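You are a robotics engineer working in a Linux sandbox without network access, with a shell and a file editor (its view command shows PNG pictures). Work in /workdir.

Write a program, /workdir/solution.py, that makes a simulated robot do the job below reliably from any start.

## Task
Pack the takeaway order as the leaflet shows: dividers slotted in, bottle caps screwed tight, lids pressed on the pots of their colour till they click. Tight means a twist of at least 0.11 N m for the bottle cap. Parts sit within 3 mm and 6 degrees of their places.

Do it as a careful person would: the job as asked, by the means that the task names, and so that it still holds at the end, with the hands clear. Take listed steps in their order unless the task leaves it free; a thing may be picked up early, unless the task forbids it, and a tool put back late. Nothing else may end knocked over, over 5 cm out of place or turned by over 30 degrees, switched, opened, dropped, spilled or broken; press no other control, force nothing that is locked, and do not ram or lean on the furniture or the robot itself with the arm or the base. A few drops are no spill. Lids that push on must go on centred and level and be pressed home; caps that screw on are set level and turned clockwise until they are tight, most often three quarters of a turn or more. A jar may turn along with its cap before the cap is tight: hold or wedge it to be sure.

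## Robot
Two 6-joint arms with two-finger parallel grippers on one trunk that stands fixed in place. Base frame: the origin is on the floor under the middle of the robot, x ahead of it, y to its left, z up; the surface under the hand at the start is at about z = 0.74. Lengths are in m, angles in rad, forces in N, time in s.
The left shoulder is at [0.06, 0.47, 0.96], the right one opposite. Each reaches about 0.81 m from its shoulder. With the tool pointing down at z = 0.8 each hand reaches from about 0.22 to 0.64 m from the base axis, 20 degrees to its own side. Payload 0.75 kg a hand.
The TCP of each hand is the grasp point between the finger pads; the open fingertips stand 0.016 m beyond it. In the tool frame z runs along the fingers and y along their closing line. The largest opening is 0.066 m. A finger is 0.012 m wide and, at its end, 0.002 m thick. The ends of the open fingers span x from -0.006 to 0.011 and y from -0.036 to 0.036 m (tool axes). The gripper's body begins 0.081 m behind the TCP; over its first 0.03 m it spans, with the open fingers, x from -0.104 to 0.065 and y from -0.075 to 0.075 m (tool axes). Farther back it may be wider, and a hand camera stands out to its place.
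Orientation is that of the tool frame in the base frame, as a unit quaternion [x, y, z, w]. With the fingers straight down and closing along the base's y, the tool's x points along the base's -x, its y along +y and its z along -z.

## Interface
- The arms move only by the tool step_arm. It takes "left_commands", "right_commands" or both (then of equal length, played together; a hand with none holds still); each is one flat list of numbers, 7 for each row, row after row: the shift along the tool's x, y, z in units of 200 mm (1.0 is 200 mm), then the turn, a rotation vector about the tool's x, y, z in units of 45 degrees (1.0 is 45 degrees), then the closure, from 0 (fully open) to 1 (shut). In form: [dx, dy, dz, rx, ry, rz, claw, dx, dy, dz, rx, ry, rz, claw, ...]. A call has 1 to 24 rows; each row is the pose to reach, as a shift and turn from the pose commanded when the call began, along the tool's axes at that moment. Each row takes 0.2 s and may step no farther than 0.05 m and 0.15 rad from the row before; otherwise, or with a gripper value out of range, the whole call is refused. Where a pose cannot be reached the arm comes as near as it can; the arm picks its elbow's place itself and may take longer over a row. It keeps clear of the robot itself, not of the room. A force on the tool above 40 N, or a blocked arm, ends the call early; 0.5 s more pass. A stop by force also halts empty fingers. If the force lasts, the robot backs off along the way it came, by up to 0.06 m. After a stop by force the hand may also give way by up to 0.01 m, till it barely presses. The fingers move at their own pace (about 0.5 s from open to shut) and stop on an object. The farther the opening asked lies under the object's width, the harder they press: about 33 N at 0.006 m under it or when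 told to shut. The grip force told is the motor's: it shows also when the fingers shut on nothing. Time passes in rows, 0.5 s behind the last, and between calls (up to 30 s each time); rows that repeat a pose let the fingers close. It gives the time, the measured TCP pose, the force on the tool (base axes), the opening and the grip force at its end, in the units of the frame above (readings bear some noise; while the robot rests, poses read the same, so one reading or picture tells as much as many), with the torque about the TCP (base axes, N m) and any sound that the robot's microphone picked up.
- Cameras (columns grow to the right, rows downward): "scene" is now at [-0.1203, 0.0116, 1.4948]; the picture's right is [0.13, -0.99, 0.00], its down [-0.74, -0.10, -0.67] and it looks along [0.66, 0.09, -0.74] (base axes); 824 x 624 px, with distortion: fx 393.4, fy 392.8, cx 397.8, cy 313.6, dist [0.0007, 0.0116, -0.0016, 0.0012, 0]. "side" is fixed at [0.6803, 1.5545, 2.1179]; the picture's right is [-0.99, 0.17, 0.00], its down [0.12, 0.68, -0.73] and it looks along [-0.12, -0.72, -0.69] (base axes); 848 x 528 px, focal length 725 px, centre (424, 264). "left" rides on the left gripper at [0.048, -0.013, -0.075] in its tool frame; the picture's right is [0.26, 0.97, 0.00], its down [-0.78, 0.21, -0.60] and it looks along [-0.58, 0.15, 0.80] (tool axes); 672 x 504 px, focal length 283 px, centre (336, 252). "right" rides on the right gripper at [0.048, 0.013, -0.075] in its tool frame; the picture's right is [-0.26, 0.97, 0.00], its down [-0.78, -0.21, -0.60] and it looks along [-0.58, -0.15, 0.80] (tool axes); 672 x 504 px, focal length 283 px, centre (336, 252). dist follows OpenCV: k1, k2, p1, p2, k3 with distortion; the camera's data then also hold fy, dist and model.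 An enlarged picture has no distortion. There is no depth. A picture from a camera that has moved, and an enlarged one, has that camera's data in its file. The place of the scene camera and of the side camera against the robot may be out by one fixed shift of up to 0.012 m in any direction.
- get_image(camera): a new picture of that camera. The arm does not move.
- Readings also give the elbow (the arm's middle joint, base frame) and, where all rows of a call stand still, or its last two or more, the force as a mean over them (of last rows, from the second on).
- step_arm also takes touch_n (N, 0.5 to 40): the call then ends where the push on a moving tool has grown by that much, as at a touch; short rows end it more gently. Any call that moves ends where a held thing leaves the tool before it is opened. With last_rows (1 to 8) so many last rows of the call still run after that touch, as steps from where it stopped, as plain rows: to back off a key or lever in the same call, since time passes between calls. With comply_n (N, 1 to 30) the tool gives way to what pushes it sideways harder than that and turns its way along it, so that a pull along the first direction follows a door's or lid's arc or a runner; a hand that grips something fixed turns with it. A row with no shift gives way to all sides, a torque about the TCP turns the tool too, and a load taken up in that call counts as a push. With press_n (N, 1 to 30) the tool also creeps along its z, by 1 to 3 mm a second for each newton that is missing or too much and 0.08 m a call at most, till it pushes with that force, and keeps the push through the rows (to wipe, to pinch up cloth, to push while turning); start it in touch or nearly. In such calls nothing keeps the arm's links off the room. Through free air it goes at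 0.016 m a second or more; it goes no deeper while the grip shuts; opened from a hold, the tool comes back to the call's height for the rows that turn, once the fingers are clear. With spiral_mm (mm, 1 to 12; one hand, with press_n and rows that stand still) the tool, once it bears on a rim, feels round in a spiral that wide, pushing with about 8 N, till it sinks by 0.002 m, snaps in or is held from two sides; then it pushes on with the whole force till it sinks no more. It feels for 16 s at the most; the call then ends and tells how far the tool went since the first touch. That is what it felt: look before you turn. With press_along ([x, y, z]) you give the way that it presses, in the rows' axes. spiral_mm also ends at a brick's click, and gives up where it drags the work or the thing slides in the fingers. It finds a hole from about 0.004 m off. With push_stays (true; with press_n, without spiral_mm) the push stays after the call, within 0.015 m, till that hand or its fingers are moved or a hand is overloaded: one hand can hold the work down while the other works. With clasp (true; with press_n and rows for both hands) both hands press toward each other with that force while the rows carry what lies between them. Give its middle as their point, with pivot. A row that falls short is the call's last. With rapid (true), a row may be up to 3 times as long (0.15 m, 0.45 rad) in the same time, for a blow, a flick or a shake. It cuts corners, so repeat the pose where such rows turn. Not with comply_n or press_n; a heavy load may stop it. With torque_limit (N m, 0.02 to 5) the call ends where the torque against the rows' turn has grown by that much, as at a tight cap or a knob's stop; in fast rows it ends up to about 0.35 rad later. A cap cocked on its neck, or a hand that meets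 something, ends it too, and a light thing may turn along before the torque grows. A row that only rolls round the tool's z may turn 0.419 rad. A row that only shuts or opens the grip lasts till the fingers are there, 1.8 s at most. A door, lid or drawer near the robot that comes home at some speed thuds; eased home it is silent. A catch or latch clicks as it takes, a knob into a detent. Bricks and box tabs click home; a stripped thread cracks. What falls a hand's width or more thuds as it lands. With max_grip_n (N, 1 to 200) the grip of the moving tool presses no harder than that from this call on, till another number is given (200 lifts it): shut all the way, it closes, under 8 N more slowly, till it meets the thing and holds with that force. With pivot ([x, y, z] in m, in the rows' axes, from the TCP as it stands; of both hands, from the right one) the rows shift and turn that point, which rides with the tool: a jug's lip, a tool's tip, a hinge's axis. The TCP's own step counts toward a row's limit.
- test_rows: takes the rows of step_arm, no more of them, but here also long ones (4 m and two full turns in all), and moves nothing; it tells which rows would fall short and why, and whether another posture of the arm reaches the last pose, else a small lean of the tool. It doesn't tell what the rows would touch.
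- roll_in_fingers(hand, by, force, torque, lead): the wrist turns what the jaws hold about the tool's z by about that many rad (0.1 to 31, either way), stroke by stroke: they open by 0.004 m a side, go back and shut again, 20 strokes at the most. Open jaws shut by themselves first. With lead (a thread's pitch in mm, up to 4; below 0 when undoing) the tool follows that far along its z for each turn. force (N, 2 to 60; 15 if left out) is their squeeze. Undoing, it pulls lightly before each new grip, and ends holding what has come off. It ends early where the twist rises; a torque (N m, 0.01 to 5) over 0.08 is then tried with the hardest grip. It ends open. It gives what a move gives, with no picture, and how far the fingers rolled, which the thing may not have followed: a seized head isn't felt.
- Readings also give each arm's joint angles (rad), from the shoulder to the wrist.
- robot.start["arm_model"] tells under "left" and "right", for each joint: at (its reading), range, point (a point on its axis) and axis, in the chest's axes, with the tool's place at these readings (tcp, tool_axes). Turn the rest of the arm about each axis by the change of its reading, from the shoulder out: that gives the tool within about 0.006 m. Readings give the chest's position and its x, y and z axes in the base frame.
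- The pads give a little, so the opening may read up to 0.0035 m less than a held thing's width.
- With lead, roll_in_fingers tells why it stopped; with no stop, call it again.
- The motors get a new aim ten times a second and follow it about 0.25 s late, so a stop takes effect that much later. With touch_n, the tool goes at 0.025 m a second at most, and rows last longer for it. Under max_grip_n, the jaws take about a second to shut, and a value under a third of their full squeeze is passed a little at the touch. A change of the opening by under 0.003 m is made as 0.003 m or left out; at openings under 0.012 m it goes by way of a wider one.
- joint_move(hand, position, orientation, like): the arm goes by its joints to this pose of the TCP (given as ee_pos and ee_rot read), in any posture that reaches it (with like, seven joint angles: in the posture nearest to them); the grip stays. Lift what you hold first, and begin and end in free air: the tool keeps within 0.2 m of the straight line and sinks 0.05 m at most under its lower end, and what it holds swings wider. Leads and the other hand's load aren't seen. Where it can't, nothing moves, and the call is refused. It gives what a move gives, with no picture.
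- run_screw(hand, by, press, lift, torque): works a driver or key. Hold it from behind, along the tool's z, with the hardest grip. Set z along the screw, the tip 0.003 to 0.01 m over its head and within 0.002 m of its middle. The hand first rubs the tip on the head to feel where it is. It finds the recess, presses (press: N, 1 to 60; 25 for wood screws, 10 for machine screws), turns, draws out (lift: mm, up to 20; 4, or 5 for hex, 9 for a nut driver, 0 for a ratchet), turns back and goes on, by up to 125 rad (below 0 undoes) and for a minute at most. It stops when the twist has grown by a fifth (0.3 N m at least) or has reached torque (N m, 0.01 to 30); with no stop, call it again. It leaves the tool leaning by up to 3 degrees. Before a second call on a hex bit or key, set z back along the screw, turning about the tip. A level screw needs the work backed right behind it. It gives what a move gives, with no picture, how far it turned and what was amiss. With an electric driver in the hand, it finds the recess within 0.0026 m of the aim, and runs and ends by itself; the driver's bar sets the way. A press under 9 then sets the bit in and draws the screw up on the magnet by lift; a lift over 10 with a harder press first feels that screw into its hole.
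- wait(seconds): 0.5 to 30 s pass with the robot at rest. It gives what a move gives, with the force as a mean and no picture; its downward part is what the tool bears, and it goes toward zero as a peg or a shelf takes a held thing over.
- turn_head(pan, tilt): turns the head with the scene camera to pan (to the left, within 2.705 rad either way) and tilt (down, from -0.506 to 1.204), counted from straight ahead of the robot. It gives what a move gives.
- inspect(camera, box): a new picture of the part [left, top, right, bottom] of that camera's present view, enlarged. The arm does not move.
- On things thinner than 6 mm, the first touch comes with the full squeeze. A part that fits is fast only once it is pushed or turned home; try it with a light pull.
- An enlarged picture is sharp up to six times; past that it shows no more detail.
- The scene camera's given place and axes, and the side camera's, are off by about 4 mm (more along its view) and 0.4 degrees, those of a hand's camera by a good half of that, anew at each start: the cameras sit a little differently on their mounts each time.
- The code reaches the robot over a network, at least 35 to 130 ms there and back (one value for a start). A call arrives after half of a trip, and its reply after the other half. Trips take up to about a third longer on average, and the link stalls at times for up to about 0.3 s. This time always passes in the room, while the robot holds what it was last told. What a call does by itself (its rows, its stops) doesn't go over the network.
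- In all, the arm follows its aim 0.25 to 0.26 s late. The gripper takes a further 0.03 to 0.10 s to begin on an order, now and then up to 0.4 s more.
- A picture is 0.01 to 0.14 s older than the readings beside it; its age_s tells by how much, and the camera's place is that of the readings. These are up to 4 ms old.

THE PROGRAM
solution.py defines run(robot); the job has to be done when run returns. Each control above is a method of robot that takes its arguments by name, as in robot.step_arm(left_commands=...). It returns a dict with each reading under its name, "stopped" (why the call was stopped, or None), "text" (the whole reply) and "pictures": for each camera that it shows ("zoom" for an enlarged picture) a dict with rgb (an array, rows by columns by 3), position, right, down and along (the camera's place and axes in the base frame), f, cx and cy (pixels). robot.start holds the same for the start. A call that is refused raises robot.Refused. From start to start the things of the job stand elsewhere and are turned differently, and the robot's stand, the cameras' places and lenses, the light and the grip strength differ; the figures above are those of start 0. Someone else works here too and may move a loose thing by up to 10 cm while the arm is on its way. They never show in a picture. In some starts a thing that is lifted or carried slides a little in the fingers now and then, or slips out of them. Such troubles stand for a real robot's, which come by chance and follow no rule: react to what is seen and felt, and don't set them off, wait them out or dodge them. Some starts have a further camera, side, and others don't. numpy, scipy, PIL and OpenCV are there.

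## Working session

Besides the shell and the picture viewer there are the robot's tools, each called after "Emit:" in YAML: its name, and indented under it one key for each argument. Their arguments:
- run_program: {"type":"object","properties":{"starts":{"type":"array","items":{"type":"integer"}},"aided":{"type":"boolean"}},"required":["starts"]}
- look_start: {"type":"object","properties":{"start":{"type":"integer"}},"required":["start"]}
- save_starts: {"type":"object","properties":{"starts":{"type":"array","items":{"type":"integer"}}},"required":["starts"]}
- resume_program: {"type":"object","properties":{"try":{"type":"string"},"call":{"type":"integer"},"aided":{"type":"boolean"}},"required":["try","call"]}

Start 0 reads:
clock: 0.0
left_ee_pos: [0.4105, 0.308, 1.0318]
left_ee_rot: [0.001, 1.0, 0.003, -0.006]
left_contact_force: [1.5, -0.2, 0.4]
left_ft_torque: [0.02, 0.08, 0.02]
left_grip_width: 0.0661
left_grip_force: 0.0
left_joint angles: [0.433, 0.099, 0.0, 1.541, 0.0, 1.515, 0.431]
left_elbow: [0.141, 0.433, 1.2532]
right_ee_pos: [0.3483, -0.052, 0.9884]
right_ee_rot: [-0.002, 1.0, -0.007, -0.005]
right_contact_force: [0.4, 1.0, -0.3]
right_ft_torque: [0.01, 0.01, -0.01]
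right_grip_width: 0.0661
right_grip_force: 0.0
right_joint angles: [0.967, 0.567, 0.0, 0.981, 0.002, 1.611, 0.962]
right_elbow: [0.1799, -0.296, 1.1809]
chest position: [-0.0, -0.0, 0.9601]
chest axes: [[1.0, -0.0002, 0.0], [0.0002, 1.0, 0.0], [0.0, 0.0, 1.0]]
head pan, tilt: [0.133, 0.841]
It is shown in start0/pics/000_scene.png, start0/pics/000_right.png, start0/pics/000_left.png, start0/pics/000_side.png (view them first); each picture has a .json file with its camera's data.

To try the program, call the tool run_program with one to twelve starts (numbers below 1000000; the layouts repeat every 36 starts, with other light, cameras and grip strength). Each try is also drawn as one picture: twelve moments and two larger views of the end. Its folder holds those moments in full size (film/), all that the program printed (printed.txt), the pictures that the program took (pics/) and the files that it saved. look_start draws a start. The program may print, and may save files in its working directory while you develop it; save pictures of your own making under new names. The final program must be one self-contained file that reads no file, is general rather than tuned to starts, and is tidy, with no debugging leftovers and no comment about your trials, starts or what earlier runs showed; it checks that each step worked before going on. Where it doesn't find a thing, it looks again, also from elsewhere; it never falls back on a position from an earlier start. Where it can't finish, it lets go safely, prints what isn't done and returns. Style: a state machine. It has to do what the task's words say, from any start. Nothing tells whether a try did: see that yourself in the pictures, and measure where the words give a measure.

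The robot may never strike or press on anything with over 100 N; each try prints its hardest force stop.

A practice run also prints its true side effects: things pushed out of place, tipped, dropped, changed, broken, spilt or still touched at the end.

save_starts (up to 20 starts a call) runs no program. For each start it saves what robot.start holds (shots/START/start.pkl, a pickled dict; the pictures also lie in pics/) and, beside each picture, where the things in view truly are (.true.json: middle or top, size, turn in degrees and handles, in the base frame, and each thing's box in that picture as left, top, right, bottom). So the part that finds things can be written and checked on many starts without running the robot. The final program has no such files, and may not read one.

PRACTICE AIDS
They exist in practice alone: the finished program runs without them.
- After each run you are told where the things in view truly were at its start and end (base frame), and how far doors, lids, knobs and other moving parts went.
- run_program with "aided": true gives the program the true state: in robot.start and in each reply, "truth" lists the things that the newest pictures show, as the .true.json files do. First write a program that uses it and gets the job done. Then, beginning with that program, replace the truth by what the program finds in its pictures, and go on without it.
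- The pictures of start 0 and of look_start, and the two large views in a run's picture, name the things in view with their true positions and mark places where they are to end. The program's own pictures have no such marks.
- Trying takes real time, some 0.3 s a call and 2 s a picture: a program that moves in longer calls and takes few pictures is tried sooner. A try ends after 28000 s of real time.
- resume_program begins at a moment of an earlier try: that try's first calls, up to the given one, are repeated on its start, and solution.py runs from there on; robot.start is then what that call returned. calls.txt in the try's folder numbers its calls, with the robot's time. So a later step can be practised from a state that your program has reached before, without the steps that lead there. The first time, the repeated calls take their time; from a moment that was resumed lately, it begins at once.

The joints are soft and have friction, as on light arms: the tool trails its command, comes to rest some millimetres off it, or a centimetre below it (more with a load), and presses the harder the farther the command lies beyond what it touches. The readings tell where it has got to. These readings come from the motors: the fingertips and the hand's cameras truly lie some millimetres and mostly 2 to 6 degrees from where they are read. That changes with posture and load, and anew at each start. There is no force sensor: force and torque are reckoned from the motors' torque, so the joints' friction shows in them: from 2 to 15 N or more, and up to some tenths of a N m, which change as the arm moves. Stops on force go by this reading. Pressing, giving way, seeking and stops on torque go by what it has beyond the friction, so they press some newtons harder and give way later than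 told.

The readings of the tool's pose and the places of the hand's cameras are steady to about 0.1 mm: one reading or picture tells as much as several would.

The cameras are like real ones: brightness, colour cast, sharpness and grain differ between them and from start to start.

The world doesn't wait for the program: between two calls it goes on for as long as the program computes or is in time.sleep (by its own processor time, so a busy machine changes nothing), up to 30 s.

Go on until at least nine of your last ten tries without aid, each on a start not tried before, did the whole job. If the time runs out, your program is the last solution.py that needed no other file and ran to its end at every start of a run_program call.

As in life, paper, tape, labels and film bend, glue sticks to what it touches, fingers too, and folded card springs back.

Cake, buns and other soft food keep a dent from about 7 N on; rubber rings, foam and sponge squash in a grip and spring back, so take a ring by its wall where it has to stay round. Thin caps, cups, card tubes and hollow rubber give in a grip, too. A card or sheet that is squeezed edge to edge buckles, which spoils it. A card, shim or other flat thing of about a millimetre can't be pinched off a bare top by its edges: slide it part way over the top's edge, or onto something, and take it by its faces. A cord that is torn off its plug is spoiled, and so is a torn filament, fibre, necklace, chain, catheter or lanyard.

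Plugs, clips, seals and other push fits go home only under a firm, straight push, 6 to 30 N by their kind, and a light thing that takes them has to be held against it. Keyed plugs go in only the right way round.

```bash
cd /workdir; ls -laR . | head -60; cat start0/pics/*.json; nproc; python3 -V
```

```text
.:
total 16
drwxr-xr-x  4 agent agent 4096 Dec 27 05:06 .
drwxr-xr-x 22 root  root  4096 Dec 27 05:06 ..
drwxr-xr-x  2 agent agent 4096 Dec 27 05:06 pics
drwxr-xr-x  3 agent agent 4096 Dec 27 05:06 start0

./pics:
total 8
drwxr-xr-x 2 agent agent 4096 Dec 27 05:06 .
drwxr-xr-x 4 agent agent 4096 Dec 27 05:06 ..

./start0:
total 12
drwxr-xr-x 3 agent agent 4096 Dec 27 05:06 .
drwxr-xr-x 4 agent agent 4096 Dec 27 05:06 ..
drwxr-xr-x 2 agent agent 4096 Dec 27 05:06 pics

./start0/pics:
total 2404
drwxr-xr-x 2 agent agent   4096 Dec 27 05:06 .
drwxr-xr-x 3 agent agent   4096 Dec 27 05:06 ..
-rw-r--r-- 1 agent agent    196 Jan  1  1970 000_left.json
-rw-r--r-- 1 agent agent 476549 Jan  1  1970 000_left.png
-rw-r--r-- 1 agent agent    199 Jan  1  1970 000_right.json
-rw-r--r-- 1 agent agent 492944 Jan  1  1970 000_right.png
-rw-r--r-- 1 agent agent    277 Jan  1  1970 000_scene.json
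-rw-r--r-- 1 agent agent 729863 Jan  1  1970 000_scene.png
-rw-r--r-- 1 agent agent    198 Jan  1  1970 000_side.json
-rw-r--r-- 1 agent agent 726293 Jan  1  1970 000_side.png
{"position": [0.3627, 0.2952, 1.108], "right": [-0.2535, 0.9673, 0.0073], "down": [0.7836, 0.2009, 0.5878], "along": [0.5671, 0.1547, -0.809], "f": 282.9, "cx": 336.0, "cy": 252.0, "age_s": 0.029}{"position": [0.301, -0.0383, 1.0645], "right": [0.2527, 0.9674, -0.0163], "down": [0.7823, -0.1944, 0.5918], "along": [0.5694, -0.1624, -0.806], "f": 282.9, "cx": 336.0, "cy": 252.0, "age_s": 0.026}{"position": [-0.1203, 0.0116, 1.4948], "right": [0.1316, -0.9913, 0.0], "down": [-0.7385, -0.0981, -0.6671], "along": [0.6613, 0.0878, -0.7449], "f": 393.4, "cx": 397.8, "cy": 313.6, "fy": 392.8, "dist": [0.0007, 0.0116, -0.0016, 0.0012, 0], "model": "radial", "age_s": 0.034}{"position": [0.6803, 1.5545, 2.1179], "right": [-0.9853, 0.1711, 0.0], "down": [0.1173, 0.6753, -0.7282], "along": [-0.1246, -0.7174, -0.6854], "f": 725.3, "cx": 424.0, "cy": 264.0, "age_s": 0.031}2
Python 3.13.15
```

View /workdir/start0/pics/000_scene.png

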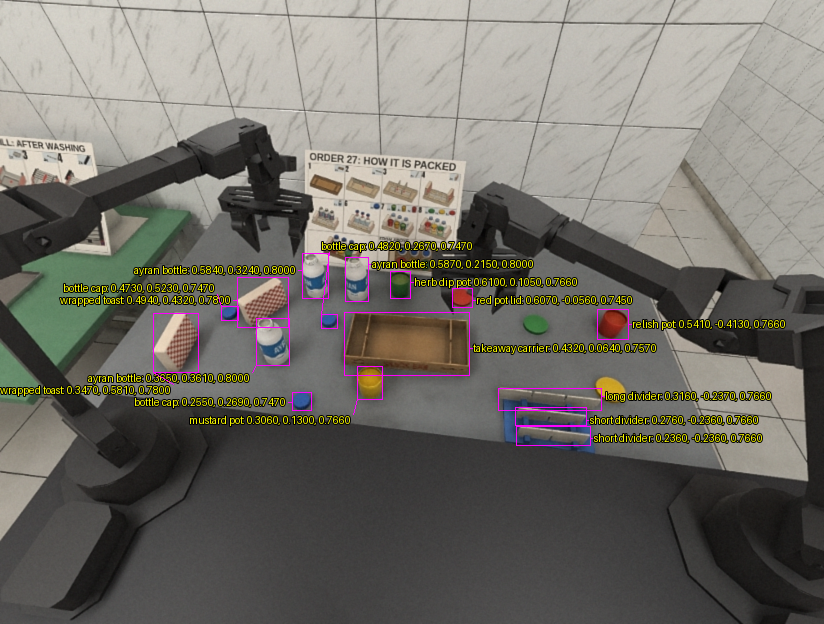

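View /workdir/start0/pics/000_right.png

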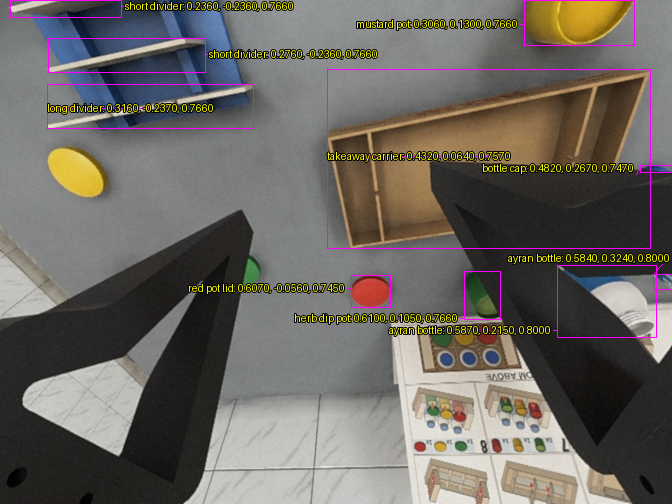

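View /workdir/start0/pics/000_left.png

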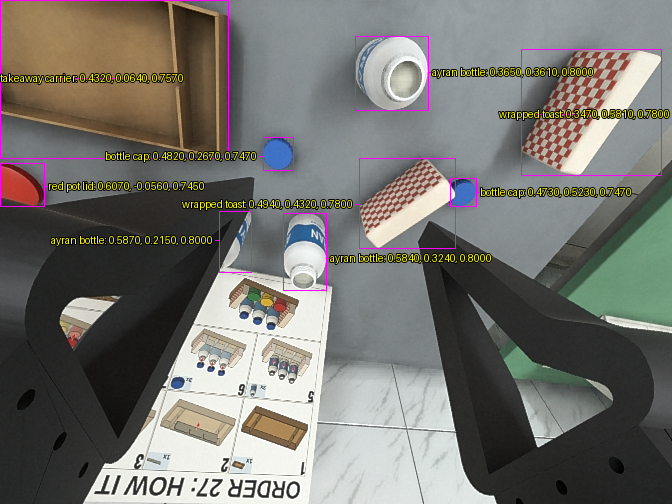

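View /workdir/start0/pics/000_side.png

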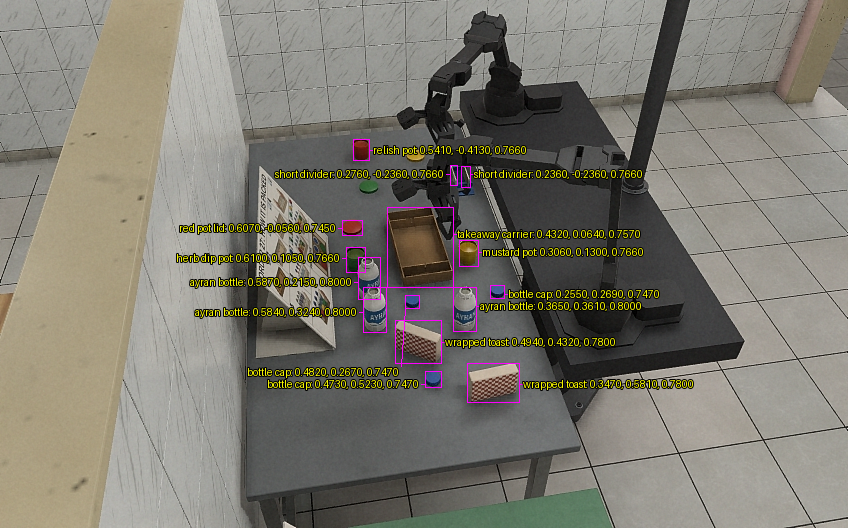

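Emit:
save_starts:
  starts: [0,1,2,3,4,5,6,7,8,9,10,11,12,13,14,15,16,17]

```text
shots/0: start.pkl, pics/000_scene.true.json, pics/000_right.true.json, pics/000_left.true.json, pics/000_side.true.json
shots/1: start.pkl, pics/000_scene.true.json, pics/000_right.true.json, pics/000_left.true.json, pics/000_side.true.json
shots/2: start.pkl, pics/000_scene.true.json, pics/000_right.true.json, pics/000_left.true.json, pics/000_side.true.json
shots/3: start.pkl, pics/000_scene.true.json, pics/000_right.true.json, pics/000_left.true.json, pics/000_side.true.json
shots/4: start.pkl, pics/000_scene.true.json, pics/000_right.true.json, pics/000_left.true.json, pics/000_side.true.json
shots/5: start.pkl, pics/000_scene.true.json, pics/000_right.true.json, pics/000_left.true.json, pics/000_side.true.json
shots/6: start.pkl, pics/000_scene.true.json, pics/000_right.true.json, pics/000_left.true.json, pics/000_side.true.json
shots/7: start.pkl, pics/000_scene.true.json, pics/000_right.true.json, pics/000_left.true.json, pics/000_side.true.json
shots/8: start.pkl, pics/000_scene.true.json, pics/000_right.true.json, pics/000_left.true.json, pics/000_side.true.json
shots/9: start.pkl, pics/000_scene.true.json, pics/000_right.true.json, pics/000_left.true.json, pics/000_side.true.json
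shots/10: start.pkl, pics/000_scene.true.json, pics/000_right.true.json, pics/000_left.true.json, pics/000_side.true.json
shots/11: start.pkl, pics/000_scene.true.json, pics/000_right.true.json, pics/000_left.true.json, pics/000_side.true.json
shots/12: start.pkl, pics/000_scene.true.json, pics/000_right.true.json, pics/000_left.true.json, pics/000_side.true.json
shots/13: start.pkl, pics/000_scene.true.json, pics/000_right.true.json, pics/000_left.true.json, pics/000_side.true.json
shots/14: start.pkl, pics/000_scene.true.json, pics/000_right.true.json, pics/000_left.true.json, pics/000_side.true.json
shots/15: start.pkl, pics/000_scene.true.json, pics/000_right.true.json, pics/000_left.true.json, pics/000_side.true.json
shots/16: start.pkl, pics/000_scene.true.json, pics/000_right.true.json, pics/000_left.true.json, pics/000_side.true.json
shots/17: start.pkl, pics/000_scene.true.json, pics/000_right.true.json, pics/000_left.true.json, pics/000_side.true.json
```

```bash
cd /workdir; cat > solution.py <<'E'
import numpy as np
from PIL import Image
def run(robot):
    s=robot.start
    for k,v in s.items():
        if k not in('pictures',): print(k, v)
    print(dir(robot))
    r=robot.inspect(camera='scene', box=[295,140,475,290])
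    print(r.keys(), r['text'])
    for k,v in r['pictures'].items(): print(k,{a:b for a,b in v.items() if a!='rgb'}, v['rgb'].shape)
    r=robot.inspect(camera='scene', box=[300,160,390,240])
    r=robot.inspect(camera='scene', box=[380,160,470,240])
    r=robot.inspect(camera='scene', box=[335,300,480,385])
    r=robot.inspect(camera='scene', box=[490,370,620,460])
    r=robot.inspect(camera='left', box=[80,260,340,504])
E
```

```text
(no output)
```

Emit:
run_program:
  starts: [0]
  aided: true

```text
start 0: the program ran to its end; ended at 1 s after 6 calls; force stops 0; side effects: none; picture: runs/002_start0/film.png
truly, at the start (base frame, m): takeaway carrier middle [0.432, 0.064, 0.757], turned -88.0 degrees; long divider middle [0.316, -0.237, 0.766], turned -90.0 degrees; short divider middle [0.236, -0.236, 0.766], turned -90.0 degrees; short divider middle [0.276, -0.236, 0.766], turned -90.0 degrees; ayran bottle middle [0.584, 0.324, 0.8], turned 28.0 degrees; ayran bottle middle [0.587, 0.215, 0.8], turned -137.0 degrees; ayran bottle middle [0.365, 0.361, 0.8], turned 178.0 degrees; relish pot middle [0.541, -0.413, 0.766], turned 166.0 degrees; mustard pot middle [0.306, 0.13, 0.766], turned 0.0 degrees; herb dip pot middle [0.61, 0.105, 0.766], turned 36.0 degrees; wrapped toast middle [0.494, 0.432, 0.78], turned 145.0 degrees; wrapped toast middle [0.347, 0.581, 0.78], turned -175.0 degrees; bottle cap middle [0.255, 0.269, 0.747], turned 109.0 degrees; bottle cap middle [0.482, 0.267, 0.747], turned -45.0 degrees; bottle cap middle [0.473, 0.523, 0.747], turned -158.0 degrees; red pot lid middle [0.607, -0.056, 0.745], turned 24.0 degrees
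truly, at the end (base frame, m): takeaway carrier middle [0.432, 0.064, 0.757], turned -88.0 degrees; long divider middle [0.316, -0.237, 0.766], turned -90.0 degrees; short divider middle [0.236, -0.236, 0.766], turned -90.0 degrees; short divider middle [0.276, -0.236, 0.766], turned -90.0 degrees; ayran bottle middle [0.584, 0.324, 0.8], turned 28.0 degrees; ayran bottle middle [0.587, 0.215, 0.8], turned -137.0 degrees; ayran bottle middle [0.365, 0.361, 0.8], turned 178.0 degrees; relish pot middle [0.541, -0.413, 0.766], turned 166.0 degrees; mustard pot middle [0.306, 0.13, 0.766], turned 0.0 degrees; herb dip pot middle [0.61, 0.105, 0.766], turned 36.0 degrees; wrapped toast middle [0.494, 0.432, 0.78], turned 145.0 degrees; wrapped toast middle [0.347, 0.581, 0.78], turned -175.0 degrees; bottle cap middle [0.255, 0.269, 0.747], turned 109.0 degrees; bottle cap middle [0.482, 0.267, 0.747], turned -45.0 degrees; bottle cap middle [0.473, 0.523, 0.747], turned -158.0 degrees; red pot lid middle [0.607, -0.056, 0.745], turned 24.0 degrees
-0.056, 0.745], 'size': [0.059, 0.059, 0.01], 'yaw': 24.0, 'tilt': 0, 'foot_top_z': [0.74, 0.75]}]
arm_model {'left': {'at': [0.43284, 0.10018, 0.0, 1.54043, 0.00052, 1.51495, 0.43022], 'range': [[-3.05433, 3.05433], [-1.81514, 1.22173], [0.0, 0.0], [0.03491, 3.10669], [-3.05433, 3.05433], [-1.8326, 2.19911], [-3.05433, 3.05433]], 'point': [[0.06, 0.47, -0.048], [0.06, 0.47, 0.0], [0.06, 0.47, 0.0], [0.141, 0.4326, 0.2925], [0.3222, 0.3489, 0.2786], [0.4127, 0.307, 0.2716], [0.4114, 0.3076, 0.1668]], 'axis': [[0.0, 0.0, -1.0], [0.4194, 0.9078, 0.0], [0.0, 0.0, 0.0], [0.4194, 0.9078, 0.0], [-0.9056, 0.4184, 0.0699], [0.4194, 0.9078, -0.0005], [0.013, -0.0055, 0.9999]], 'slides': [False, False, False, False, False, False, False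], 'tcp': [0.4102, 0.3081, 0.0718], 'tool_axes': [[-0.9999, 0.0017, 0.0122], [0.0017, 1.0, 0.0055], [-0.0122, 0.0055, -0.9999]]}, 'right': {'at': [0.96691, 0.56671, 0.0, 0.9807, 0.00122, 1.61111, 0.96203], 'range': [[-3.05433, 3.05433], [-1.81514, 1.22173], [0.0, 0.0], [0.03491, 3.10669], [-3.05433, 3.05433], [-1.8326, 2.19911], [-3.05433, 3.05433]], 'point': [[0.06, -0.47, -0.0481], [0.06, -0.47, 0.0], [0.06, -0.47, 0.0], [0.18, -0.2961, 0.2211], [0.2935, -0.1315, 0.2258], [0.3503, -0.0492, 0.2281], [0.3492, -0.0506, 0.1234]], 'axis': [[0.0, 0.0, 1.0], [-0.8231, 0.5679, 0.0], [0.0, 0.0, 0.0], [-0.8231, 0.5679, 0.0], [0.5677, 0.8229, 0.0233], [-0.8231, 0.5679, 0.0012], [-0.0107, -0.0133, -0.9999]], 'slides': [False, False, False, False, False, False, False], 'tcp': [0.3483, -0.0519, 0.0284], 'tool_axes': [[-0.9999, -0.0041, 0.0099], [-0.0042, 0.9999, -0.0133], [-0.0099, -0.0133, -0.9999]]}}
['Refused', '__class__', '__delattr__', '__dict__', '__dir__', '__doc__', '__eq__', '__firstlineno__', '__format__', '__ge__', '__getattr__', '__getattribute__', '__getstate__', '__gt__', '__hash__', '__init__', '__init_subclass__', '__le__', '__lt__', '__module__', '__ne__', '__new__', '__reduce__', '__reduce_ex__', '__repr__', '__setattr__', '__sizeof__', '__static_attributes__', '__str__', '__subclasshook__', '__weakref__', '_answer', '_n', 'start']
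dict_keys(['stopped', 'text', '4.18 times; it has an f, cx and cy of its own', 'truth', 'pictures']) 4.18 times; it has an f, cx and cy of its own
zoom {'position': array([-0.1203,  0.0116,  1.4948]), 'right': array([ 0.1318, -0.9913,  0.    ]), 'down': array([-0.7384, -0.0982, -0.6671]), 'along': array([ 0.6613,  0.088 , -0.7449]), 'f': 1643.7, 'cx': 465.6, 'cy': 724.3, 'age_s': 0.041} (626, 824, 3)
```

```bash
cd /workdir; ls -R runs/002_start0 | head -50; cat runs/002_start0/printed.txt | cut -c1-6000; cat runs/002_start0/calls.txt; cat shots/0/pics/000_scene.true.json
```

```text
runs/002_start0:
calls.txt
film
film.png
pics
printed.txt
solution.py

runs/002_start0/film:
00_0s.png
01_0s.png
02_0s.png
03_0s.png
04_0s.png
05_0s.png
06_1s.png
07_1s.png
08_1s.png
09_1s.png
10_1s.png
11_1s.png

runs/002_start0/pics:
000_left.json
000_left.png
000_right.json
000_right.png
000_scene.json
000_scene.png
000_side.json
000_side.png
001_zoom.json
001_zoom.png
002_zoom.json
002_zoom.png
003_zoom.json
003_zoom.png
004_zoom.json
004_zoom.png
005_zoom.json
005_zoom.png
006_zoom.json
006_zoom.png
stopped None
text clock: 0.0
left_ee_pos: [0.4105, 0.308, 1.0318]
left_ee_rot: [0.001, 1.0, 0.003, -0.006]
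left_contact_force: [1.5, -0.2, 0.4]
left_ft_torque: [0.02, 0.08, 0.02]
left_grip_width: 0.0661
left_grip_force: 0.0
left_joint angles: [0.433, 0.099, 0.0, 1.541, 0.0, 1.515, 0.431]
left_elbow: [0.141, 0.433, 1.2532]
right_ee_pos: [0.3483, -0.052, 0.9884]
right_ee_rot: [-0.002, 1.0, -0.007, -0.005]
right_contact_force: [0.4, 1.0, -0.3]
right_ft_torque: [0.01, 0.01, -0.01]
right_grip_width: 0.0661
right_grip_force: 0.0
right_joint angles: [0.967, 0.567, 0.0, 0.981, 0.002, 1.611, 0.962]
right_elbow: [0.1799, -0.296, 1.1809]
chest position: [-0.0, -0.0, 0.9601]
chest axes: [[1.0, -0.0002, 0.0], [0.0002, 1.0, 0.0], [0.0, 0.0, 1.0]]
head pan, tilt: [0.133, 0.841]
clock 0.0
left_ee_pos [0.4105, 0.308, 1.0318]
left_ee_rot [0.001, 1.0, 0.003, -0.006]
left_contact_force [1.5, -0.2, 0.4]
left_ft_torque [0.02, 0.08, 0.02]
left_grip_width 0.0661
left_grip_force 0.0
left_joint angles [0.433, 0.099, 0.0, 1.541, 0.0, 1.515, 0.431]
left_elbow [0.141, 0.433, 1.2532]
right_ee_pos [0.3483, -0.052, 0.9884]
right_ee_rot [-0.002, 1.0, -0.007, -0.005]
right_contact_force [0.4, 1.0, -0.3]
right_ft_torque [0.01, 0.01, -0.01]
right_grip_width 0.0661
right_grip_force 0.0
right_joint angles [0.967, 0.567, 0.0, 0.981, 0.002, 1.611, 0.962]
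right_elbow [0.1799, -0.296, 1.1809]
chest position [-0.0, -0.0, 0.9601]
chest axes [[1.0, -0.0002, 0.0], [0.0002, 1.0, 0.0], [0.0, 0.0, 1.0]]
head pan, tilt [0.133, 0.841]
truth [{'name': 'takeaway carrier', 'centre': [0.432, 0.064, 0.757], 'size': [0.276, 0.133, 0.034], 'yaw': -88.0, 'tilt': 0, 'foot_top_z': [0.74, 0.774]}, {'name': 'long divider', 'centre': [0.316, -0.237, 0.766], 'size': [0.198, 0.003, 0.038], 'yaw': -90.0, 'tilt': 0, 'foot_top_z': [0.747, 0.785]}, {'name': 'short divider', 'centre': [0.236, -0.236, 0.766], 'size': [0.126, 0.003, 0.038], 'yaw': -90.0, 'tilt': 0, 'foot_top_z': [0.747, 0.785]}, {'name': 'short divider', 'centre': [0.276, -0.236, 0.766], 'size': [0.126, 0.003, 0.038], 'yaw': -90.0, 'tilt': 0, 'foot_top_z': [0.747, 0.785]}, {'name': 'ayran bottle', 'centre': [0.584, 0.324, 0.8], 'size': [0.054, 0.054, 0.12], 'yaw': 28.0, 'tilt': 0, 'foot_top_z': [0.74, 0.86]}, {'name': 'ayran bottle', 'centre': [0.587, 0.215, 0.8], 'size': [0.054, 0.054, 0.12], 'yaw': -137.0, 'tilt': 0, 'foot_top_z': [0.74, 0.86]}, {'name': 'ayran bottle', 'centre': [0.365, 0.361, 0.8], 'size': [0.054, 0.054, 0.12], 'yaw': 178.0, 'tilt': 0, 'foot_top_z': [0.74, 0.86]}, {'name': 'relish pot', 'centre': [0.541, -0.413, 0.766], 'size': [0.052, 0.052, 0.052], 'yaw': 166.0, 'tilt': 0, 'foot_top_z': [0.74, 0.792]}, {'name': 'mustard pot', 'centre': [0.306, 0.13, 0.766], 'size': [0.052, 0.052, 0.052], 'yaw': 0.0, 'tilt': 0, 'foot_top_z': [0.74, 0.792]}, {'name': 'herb dip pot', 'centre': [0.61, 0.105, 0.766], 'size': [0.052, 0.052, 0.052], 'yaw': 36.0, 'tilt': 0, 'foot_top_z': [0.74, 0.792]}, {'name': 'wrapped toast', 'centre': [0.494, 0.432, 0.78], 'size': [0.112, 0.029, 0.08], 'yaw': 145.0, 'tilt': 0, 'foot_top_z': [0.74, 0.82]}, {'name': 'wrapped toast', 'centre': [0.347, 0.581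, 0.78], 'size': [0.112, 0.029, 0.08], 'yaw': -175.0, 'tilt': 0, 'foot_top_z': [0.74, 0.82]}, {'name': 'bottle cap', 'centre': [0.255, 0.269, 0.747], 'size': [0.037, 0.037, 0.015], 'yaw': 109.0, 'tilt': 0, 'foot_top_z': [0.74, 0.755]}, {'name': 'bottle cap', 'centre': [0.482, 0.267, 0.747], 'size': [0.037, 0.037, 0.015], 'yaw': -45.0, 'tilt': 0, 'foot_top_z': [0.74, 0.755]}, {'name': 'bottle cap', 'centre': [0.473, 0.523, 0.747], 'size': [0.037, 0.037, 0.015], 'yaw': -158.0, 'tilt': 0, 'foot_top_z': [0.74, 0.755]}, {'name': 'red pot lid', 'centre': [0.607, -0.056, 0.745], 'size': [0.059, 0.059, 0.01], 'yaw': 24.0, 'tilt': 0, 'foot_top_z': [0.74, 0.75]}]
arm_model {'left': {'at': [0.43284, 0.10018, 0.0, 1.54043, 0.00052, 1.51495, 0.43022], 'range': [[-3.05433, 3.05433], [-1.81514, 1.22173], [0.0, 0.0], [0.03491, 3.10669], [-3.05433, 3.05433], [-1.8326, 2.19911], [-3.05433, 3.05433]], 'point': [[0.06, 0.47, -0.048], [0.06, 0.47, 0.0], [0.06, 0.47, 0.0], [0.141, 0.4326, 0.2925], [0.3222, 0.3489, 0.2786], [0.4127, 0.307, 0.2716], [0.4114, 0.3076, 0.1668]], 'axis': [[0.0, 0.0, -1.0], [0.4194, 0.9078, 0.0], [0.0, 0.0, 0.0], [0.4194, 0.9078, 0.0], [-0.9056, 0.4184, 0.0699], [0.4194, 0.9078, -0.0005], [0.013, -0.0055, 0.9999]], 'slides': [False, False, False, False, False, False, False], 'tcp': [0.4102, 0.3081, 0.0718], 'tool_axes': [[-0.9999, 0.0017, 0.0122], [0.0017, 1.0, 0.0055], [-0.0122, 0.0055, -0.9999]]}, 'right': {'at': [0.96691, 0.56671, 0.0, 0.9807, 0.00122, 1.61111, 0.96203], 'range': [[-3.05433, 3.05433], [-1.81514, 1.22173], [0.0, 0.0], [0.03491, 3.10669], [-3.05433, 3.05433], [-1.8326, 2.19911], [-3.05433, 3.05433]], 'point': [[0.06, -0.47, -0.0481], [0.06, -0.47, 0.0], [0.06, -0.47, 0.0], [0.18, -0.2961, 0.2211], [0.2935, -0.1315, 0.2258], [0.3503, -0.0492, 0.2281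], [0.3492, -0.0506, 0.1234]], 'axis': [[0.0, 0.0, 1.0], [-0.8231, 0.5679, 0.0], [0.0, 0.0, 0.0], [-0.8231, 0.5679, 0.0], [0.5677, 0.8229, 0.0233], [-0.8231, 0.5679, 0.0012], [-0.0107, -0.0133, -0.9999]], 'slides': [False, False, False, False, False, False, False], 'tcp': [0.3483, -0.0519, 0.0284], 'tool_axes': [[-0.9999, -0.0041, 0.0099], [-0.0042, 0.9999, -0.0133], [-0.0099, -0.0133, -0.9999]]}}
['Refused', '__class__', '__delattr__', '__dict__', '__dir__', '__doc__', '__eq__', '__firstlineno__', '__format__', '__ge__', '__getattr__', '__getattribute__', '__getstate__', '__gt__', '__hash__', '__init__', '__init_subclass__', '__le__', '__lt__', '__module__', '__ne__', '__new__', '__reduce__', '__reduce_ex__', '__repr__', '__setattr__', '__sizeof__', '__static_attributes__', '__str__', '__subclasshook__', '__weakref__', '_answer', '_n', 'start']
dict_keys(['stopped', 'text', '4.18 times; it has an f, cx and cy of its own', 'truth', 'pictures']) 4.18 times; it has an f, cx and cy of its own
zoom {'position': array([-0.1203,  0.0116,  1.4948]), 'right': array([ 0.1318, -0.9913,  0.    ]), 'down': array([-0.7384, -0.0982, -0.6671]), 'along': array([ 0.6613,  0.088 , -0.7449]), 'f': 1643.7, 'cx': 465.6, 'cy': 724.3, 'age_s': 0.041} (626, 824, 3)
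1 0.1 s inspect
2 0.3 s inspect
3 0.4 s inspect
4 0.6 s inspect
5 0.7 s inspect
6 0.9 s inspect
{"time_s": 0.0, "things": [{"name": "takeaway carrier", "centre": [0.432, 0.064, 0.757], "size": [0.276, 0.133, 0.034], "yaw": -88.0, "tilt": 0, "foot_top_z": [0.74, 0.774], "box": [344, 312, 469, 375]}, {"name": "long divider", "centre": [0.316, -0.237, 0.766], "size": [0.198, 0.003, 0.038], "yaw": -90.0, "tilt": 0, "foot_top_z": [0.747, 0.785], "box": [498, 388, 601, 410]}, {"name": "short divider", "centre": [0.236, -0.236, 0.766], "size": [0.126, 0.003, 0.038], "yaw": -90.0, "tilt": 0, "foot_top_z": [0.747, 0.785], "box": [516, 426, 590, 445]}, {"name": "short divider", "centre": [0.276, -0.236, 0.766], "size": [0.126, 0.003, 0.038], "yaw": -90.0, "tilt": 0, "foot_top_z": [0.747, 0.785], "box": [515, 407, 586, 425]}, {"name": "ayran bottle", "centre": [0.584, 0.324, 0.8], "size": [0.054, 0.054, 0.12], "yaw": 28.0, "tilt": 0, "foot_top_z": [0.74, 0.86], "box": [302, 253, 328, 298]}, {"name": "ayran bottle", "centre": [0.587, 0.215, 0.8], "size": [0.054, 0.054, 0.12], "yaw": -137.0, "tilt": 0, "foot_top_z": [0.74, 0.86], "box": [345, 257, 368, 301]}, {"name": "ayran bottle", "centre": [0.365, 0.361, 0.8], "size": [0.054, 0.054, 0.12], "yaw": 178.0, "tilt": 0, "foot_top_z": [0.74, 0.86], "box": [256, 318, 289, 365]}, {"name": "relish pot", "centre": [0.541, -0.413, 0.766], "size": [0.052, 0.052, 0.052], "yaw": 166.0, "tilt": 0, "foot_top_z": [0.74, 0.792], "box": [597, 309, 628, 339]}, {"name": "mustard pot", "centre": [0.306, 0.13, 0.766], "size": [0.052, 0.052, 0.052], "yaw": 0.0, "tilt": 0, "foot_top_z": [0.74, 0.792], "box": [357, 366, 382, 399]}, {"name": "herb dip pot", "centre": [0.61, 0.105, 0.766], "size": [0.052, 0.052, 0.052], "yaw": 36.0, "tilt": 0, "foot_top_z":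 [0.74, 0.792], "box": [390, 271, 410, 298]}, {"name": "wrapped toast", "centre": [0.494, 0.432, 0.78], "size": [0.112, 0.029, 0.08], "yaw": 145.0, "tilt": 0, "foot_top_z": [0.74, 0.82], "box": [237, 277, 288, 327]}, {"name": "wrapped toast", "centre": [0.347, 0.581, 0.78], "size": [0.112, 0.029, 0.08], "yaw": -175.0, "tilt": 0, "foot_top_z": [0.74, 0.82], "box": [153, 313, 198, 372]}, {"name": "bottle cap", "centre": [0.255, 0.269, 0.747], "size": [0.037, 0.037, 0.015], "yaw": 109.0, "tilt": 0, "foot_top_z": [0.74, 0.755], "box": [292, 392, 311, 410]}, {"name": "bottle cap", "centre": [0.482, 0.267, 0.747], "size": [0.037, 0.037, 0.015], "yaw": -45.0, "tilt": 0, "foot_top_z": [0.74, 0.755], "box": [321, 314, 337, 328]}, {"name": "bottle cap", "centre": [0.473, 0.523, 0.747], "size": [0.037, 0.037, 0.015], "yaw": -158.0, "tilt": 0, "foot_top_z": [0.74, 0.755], "box": [221, 306, 238, 320]}, {"name": "red pot lid", "centre": [0.607, -0.056, 0.745], "size": [0.059, 0.059, 0.01], "yaw": 24.0, "tilt": 0, "foot_top_z": [0.74, 0.75], "box": [452, 288, 472, 307]}]}
```

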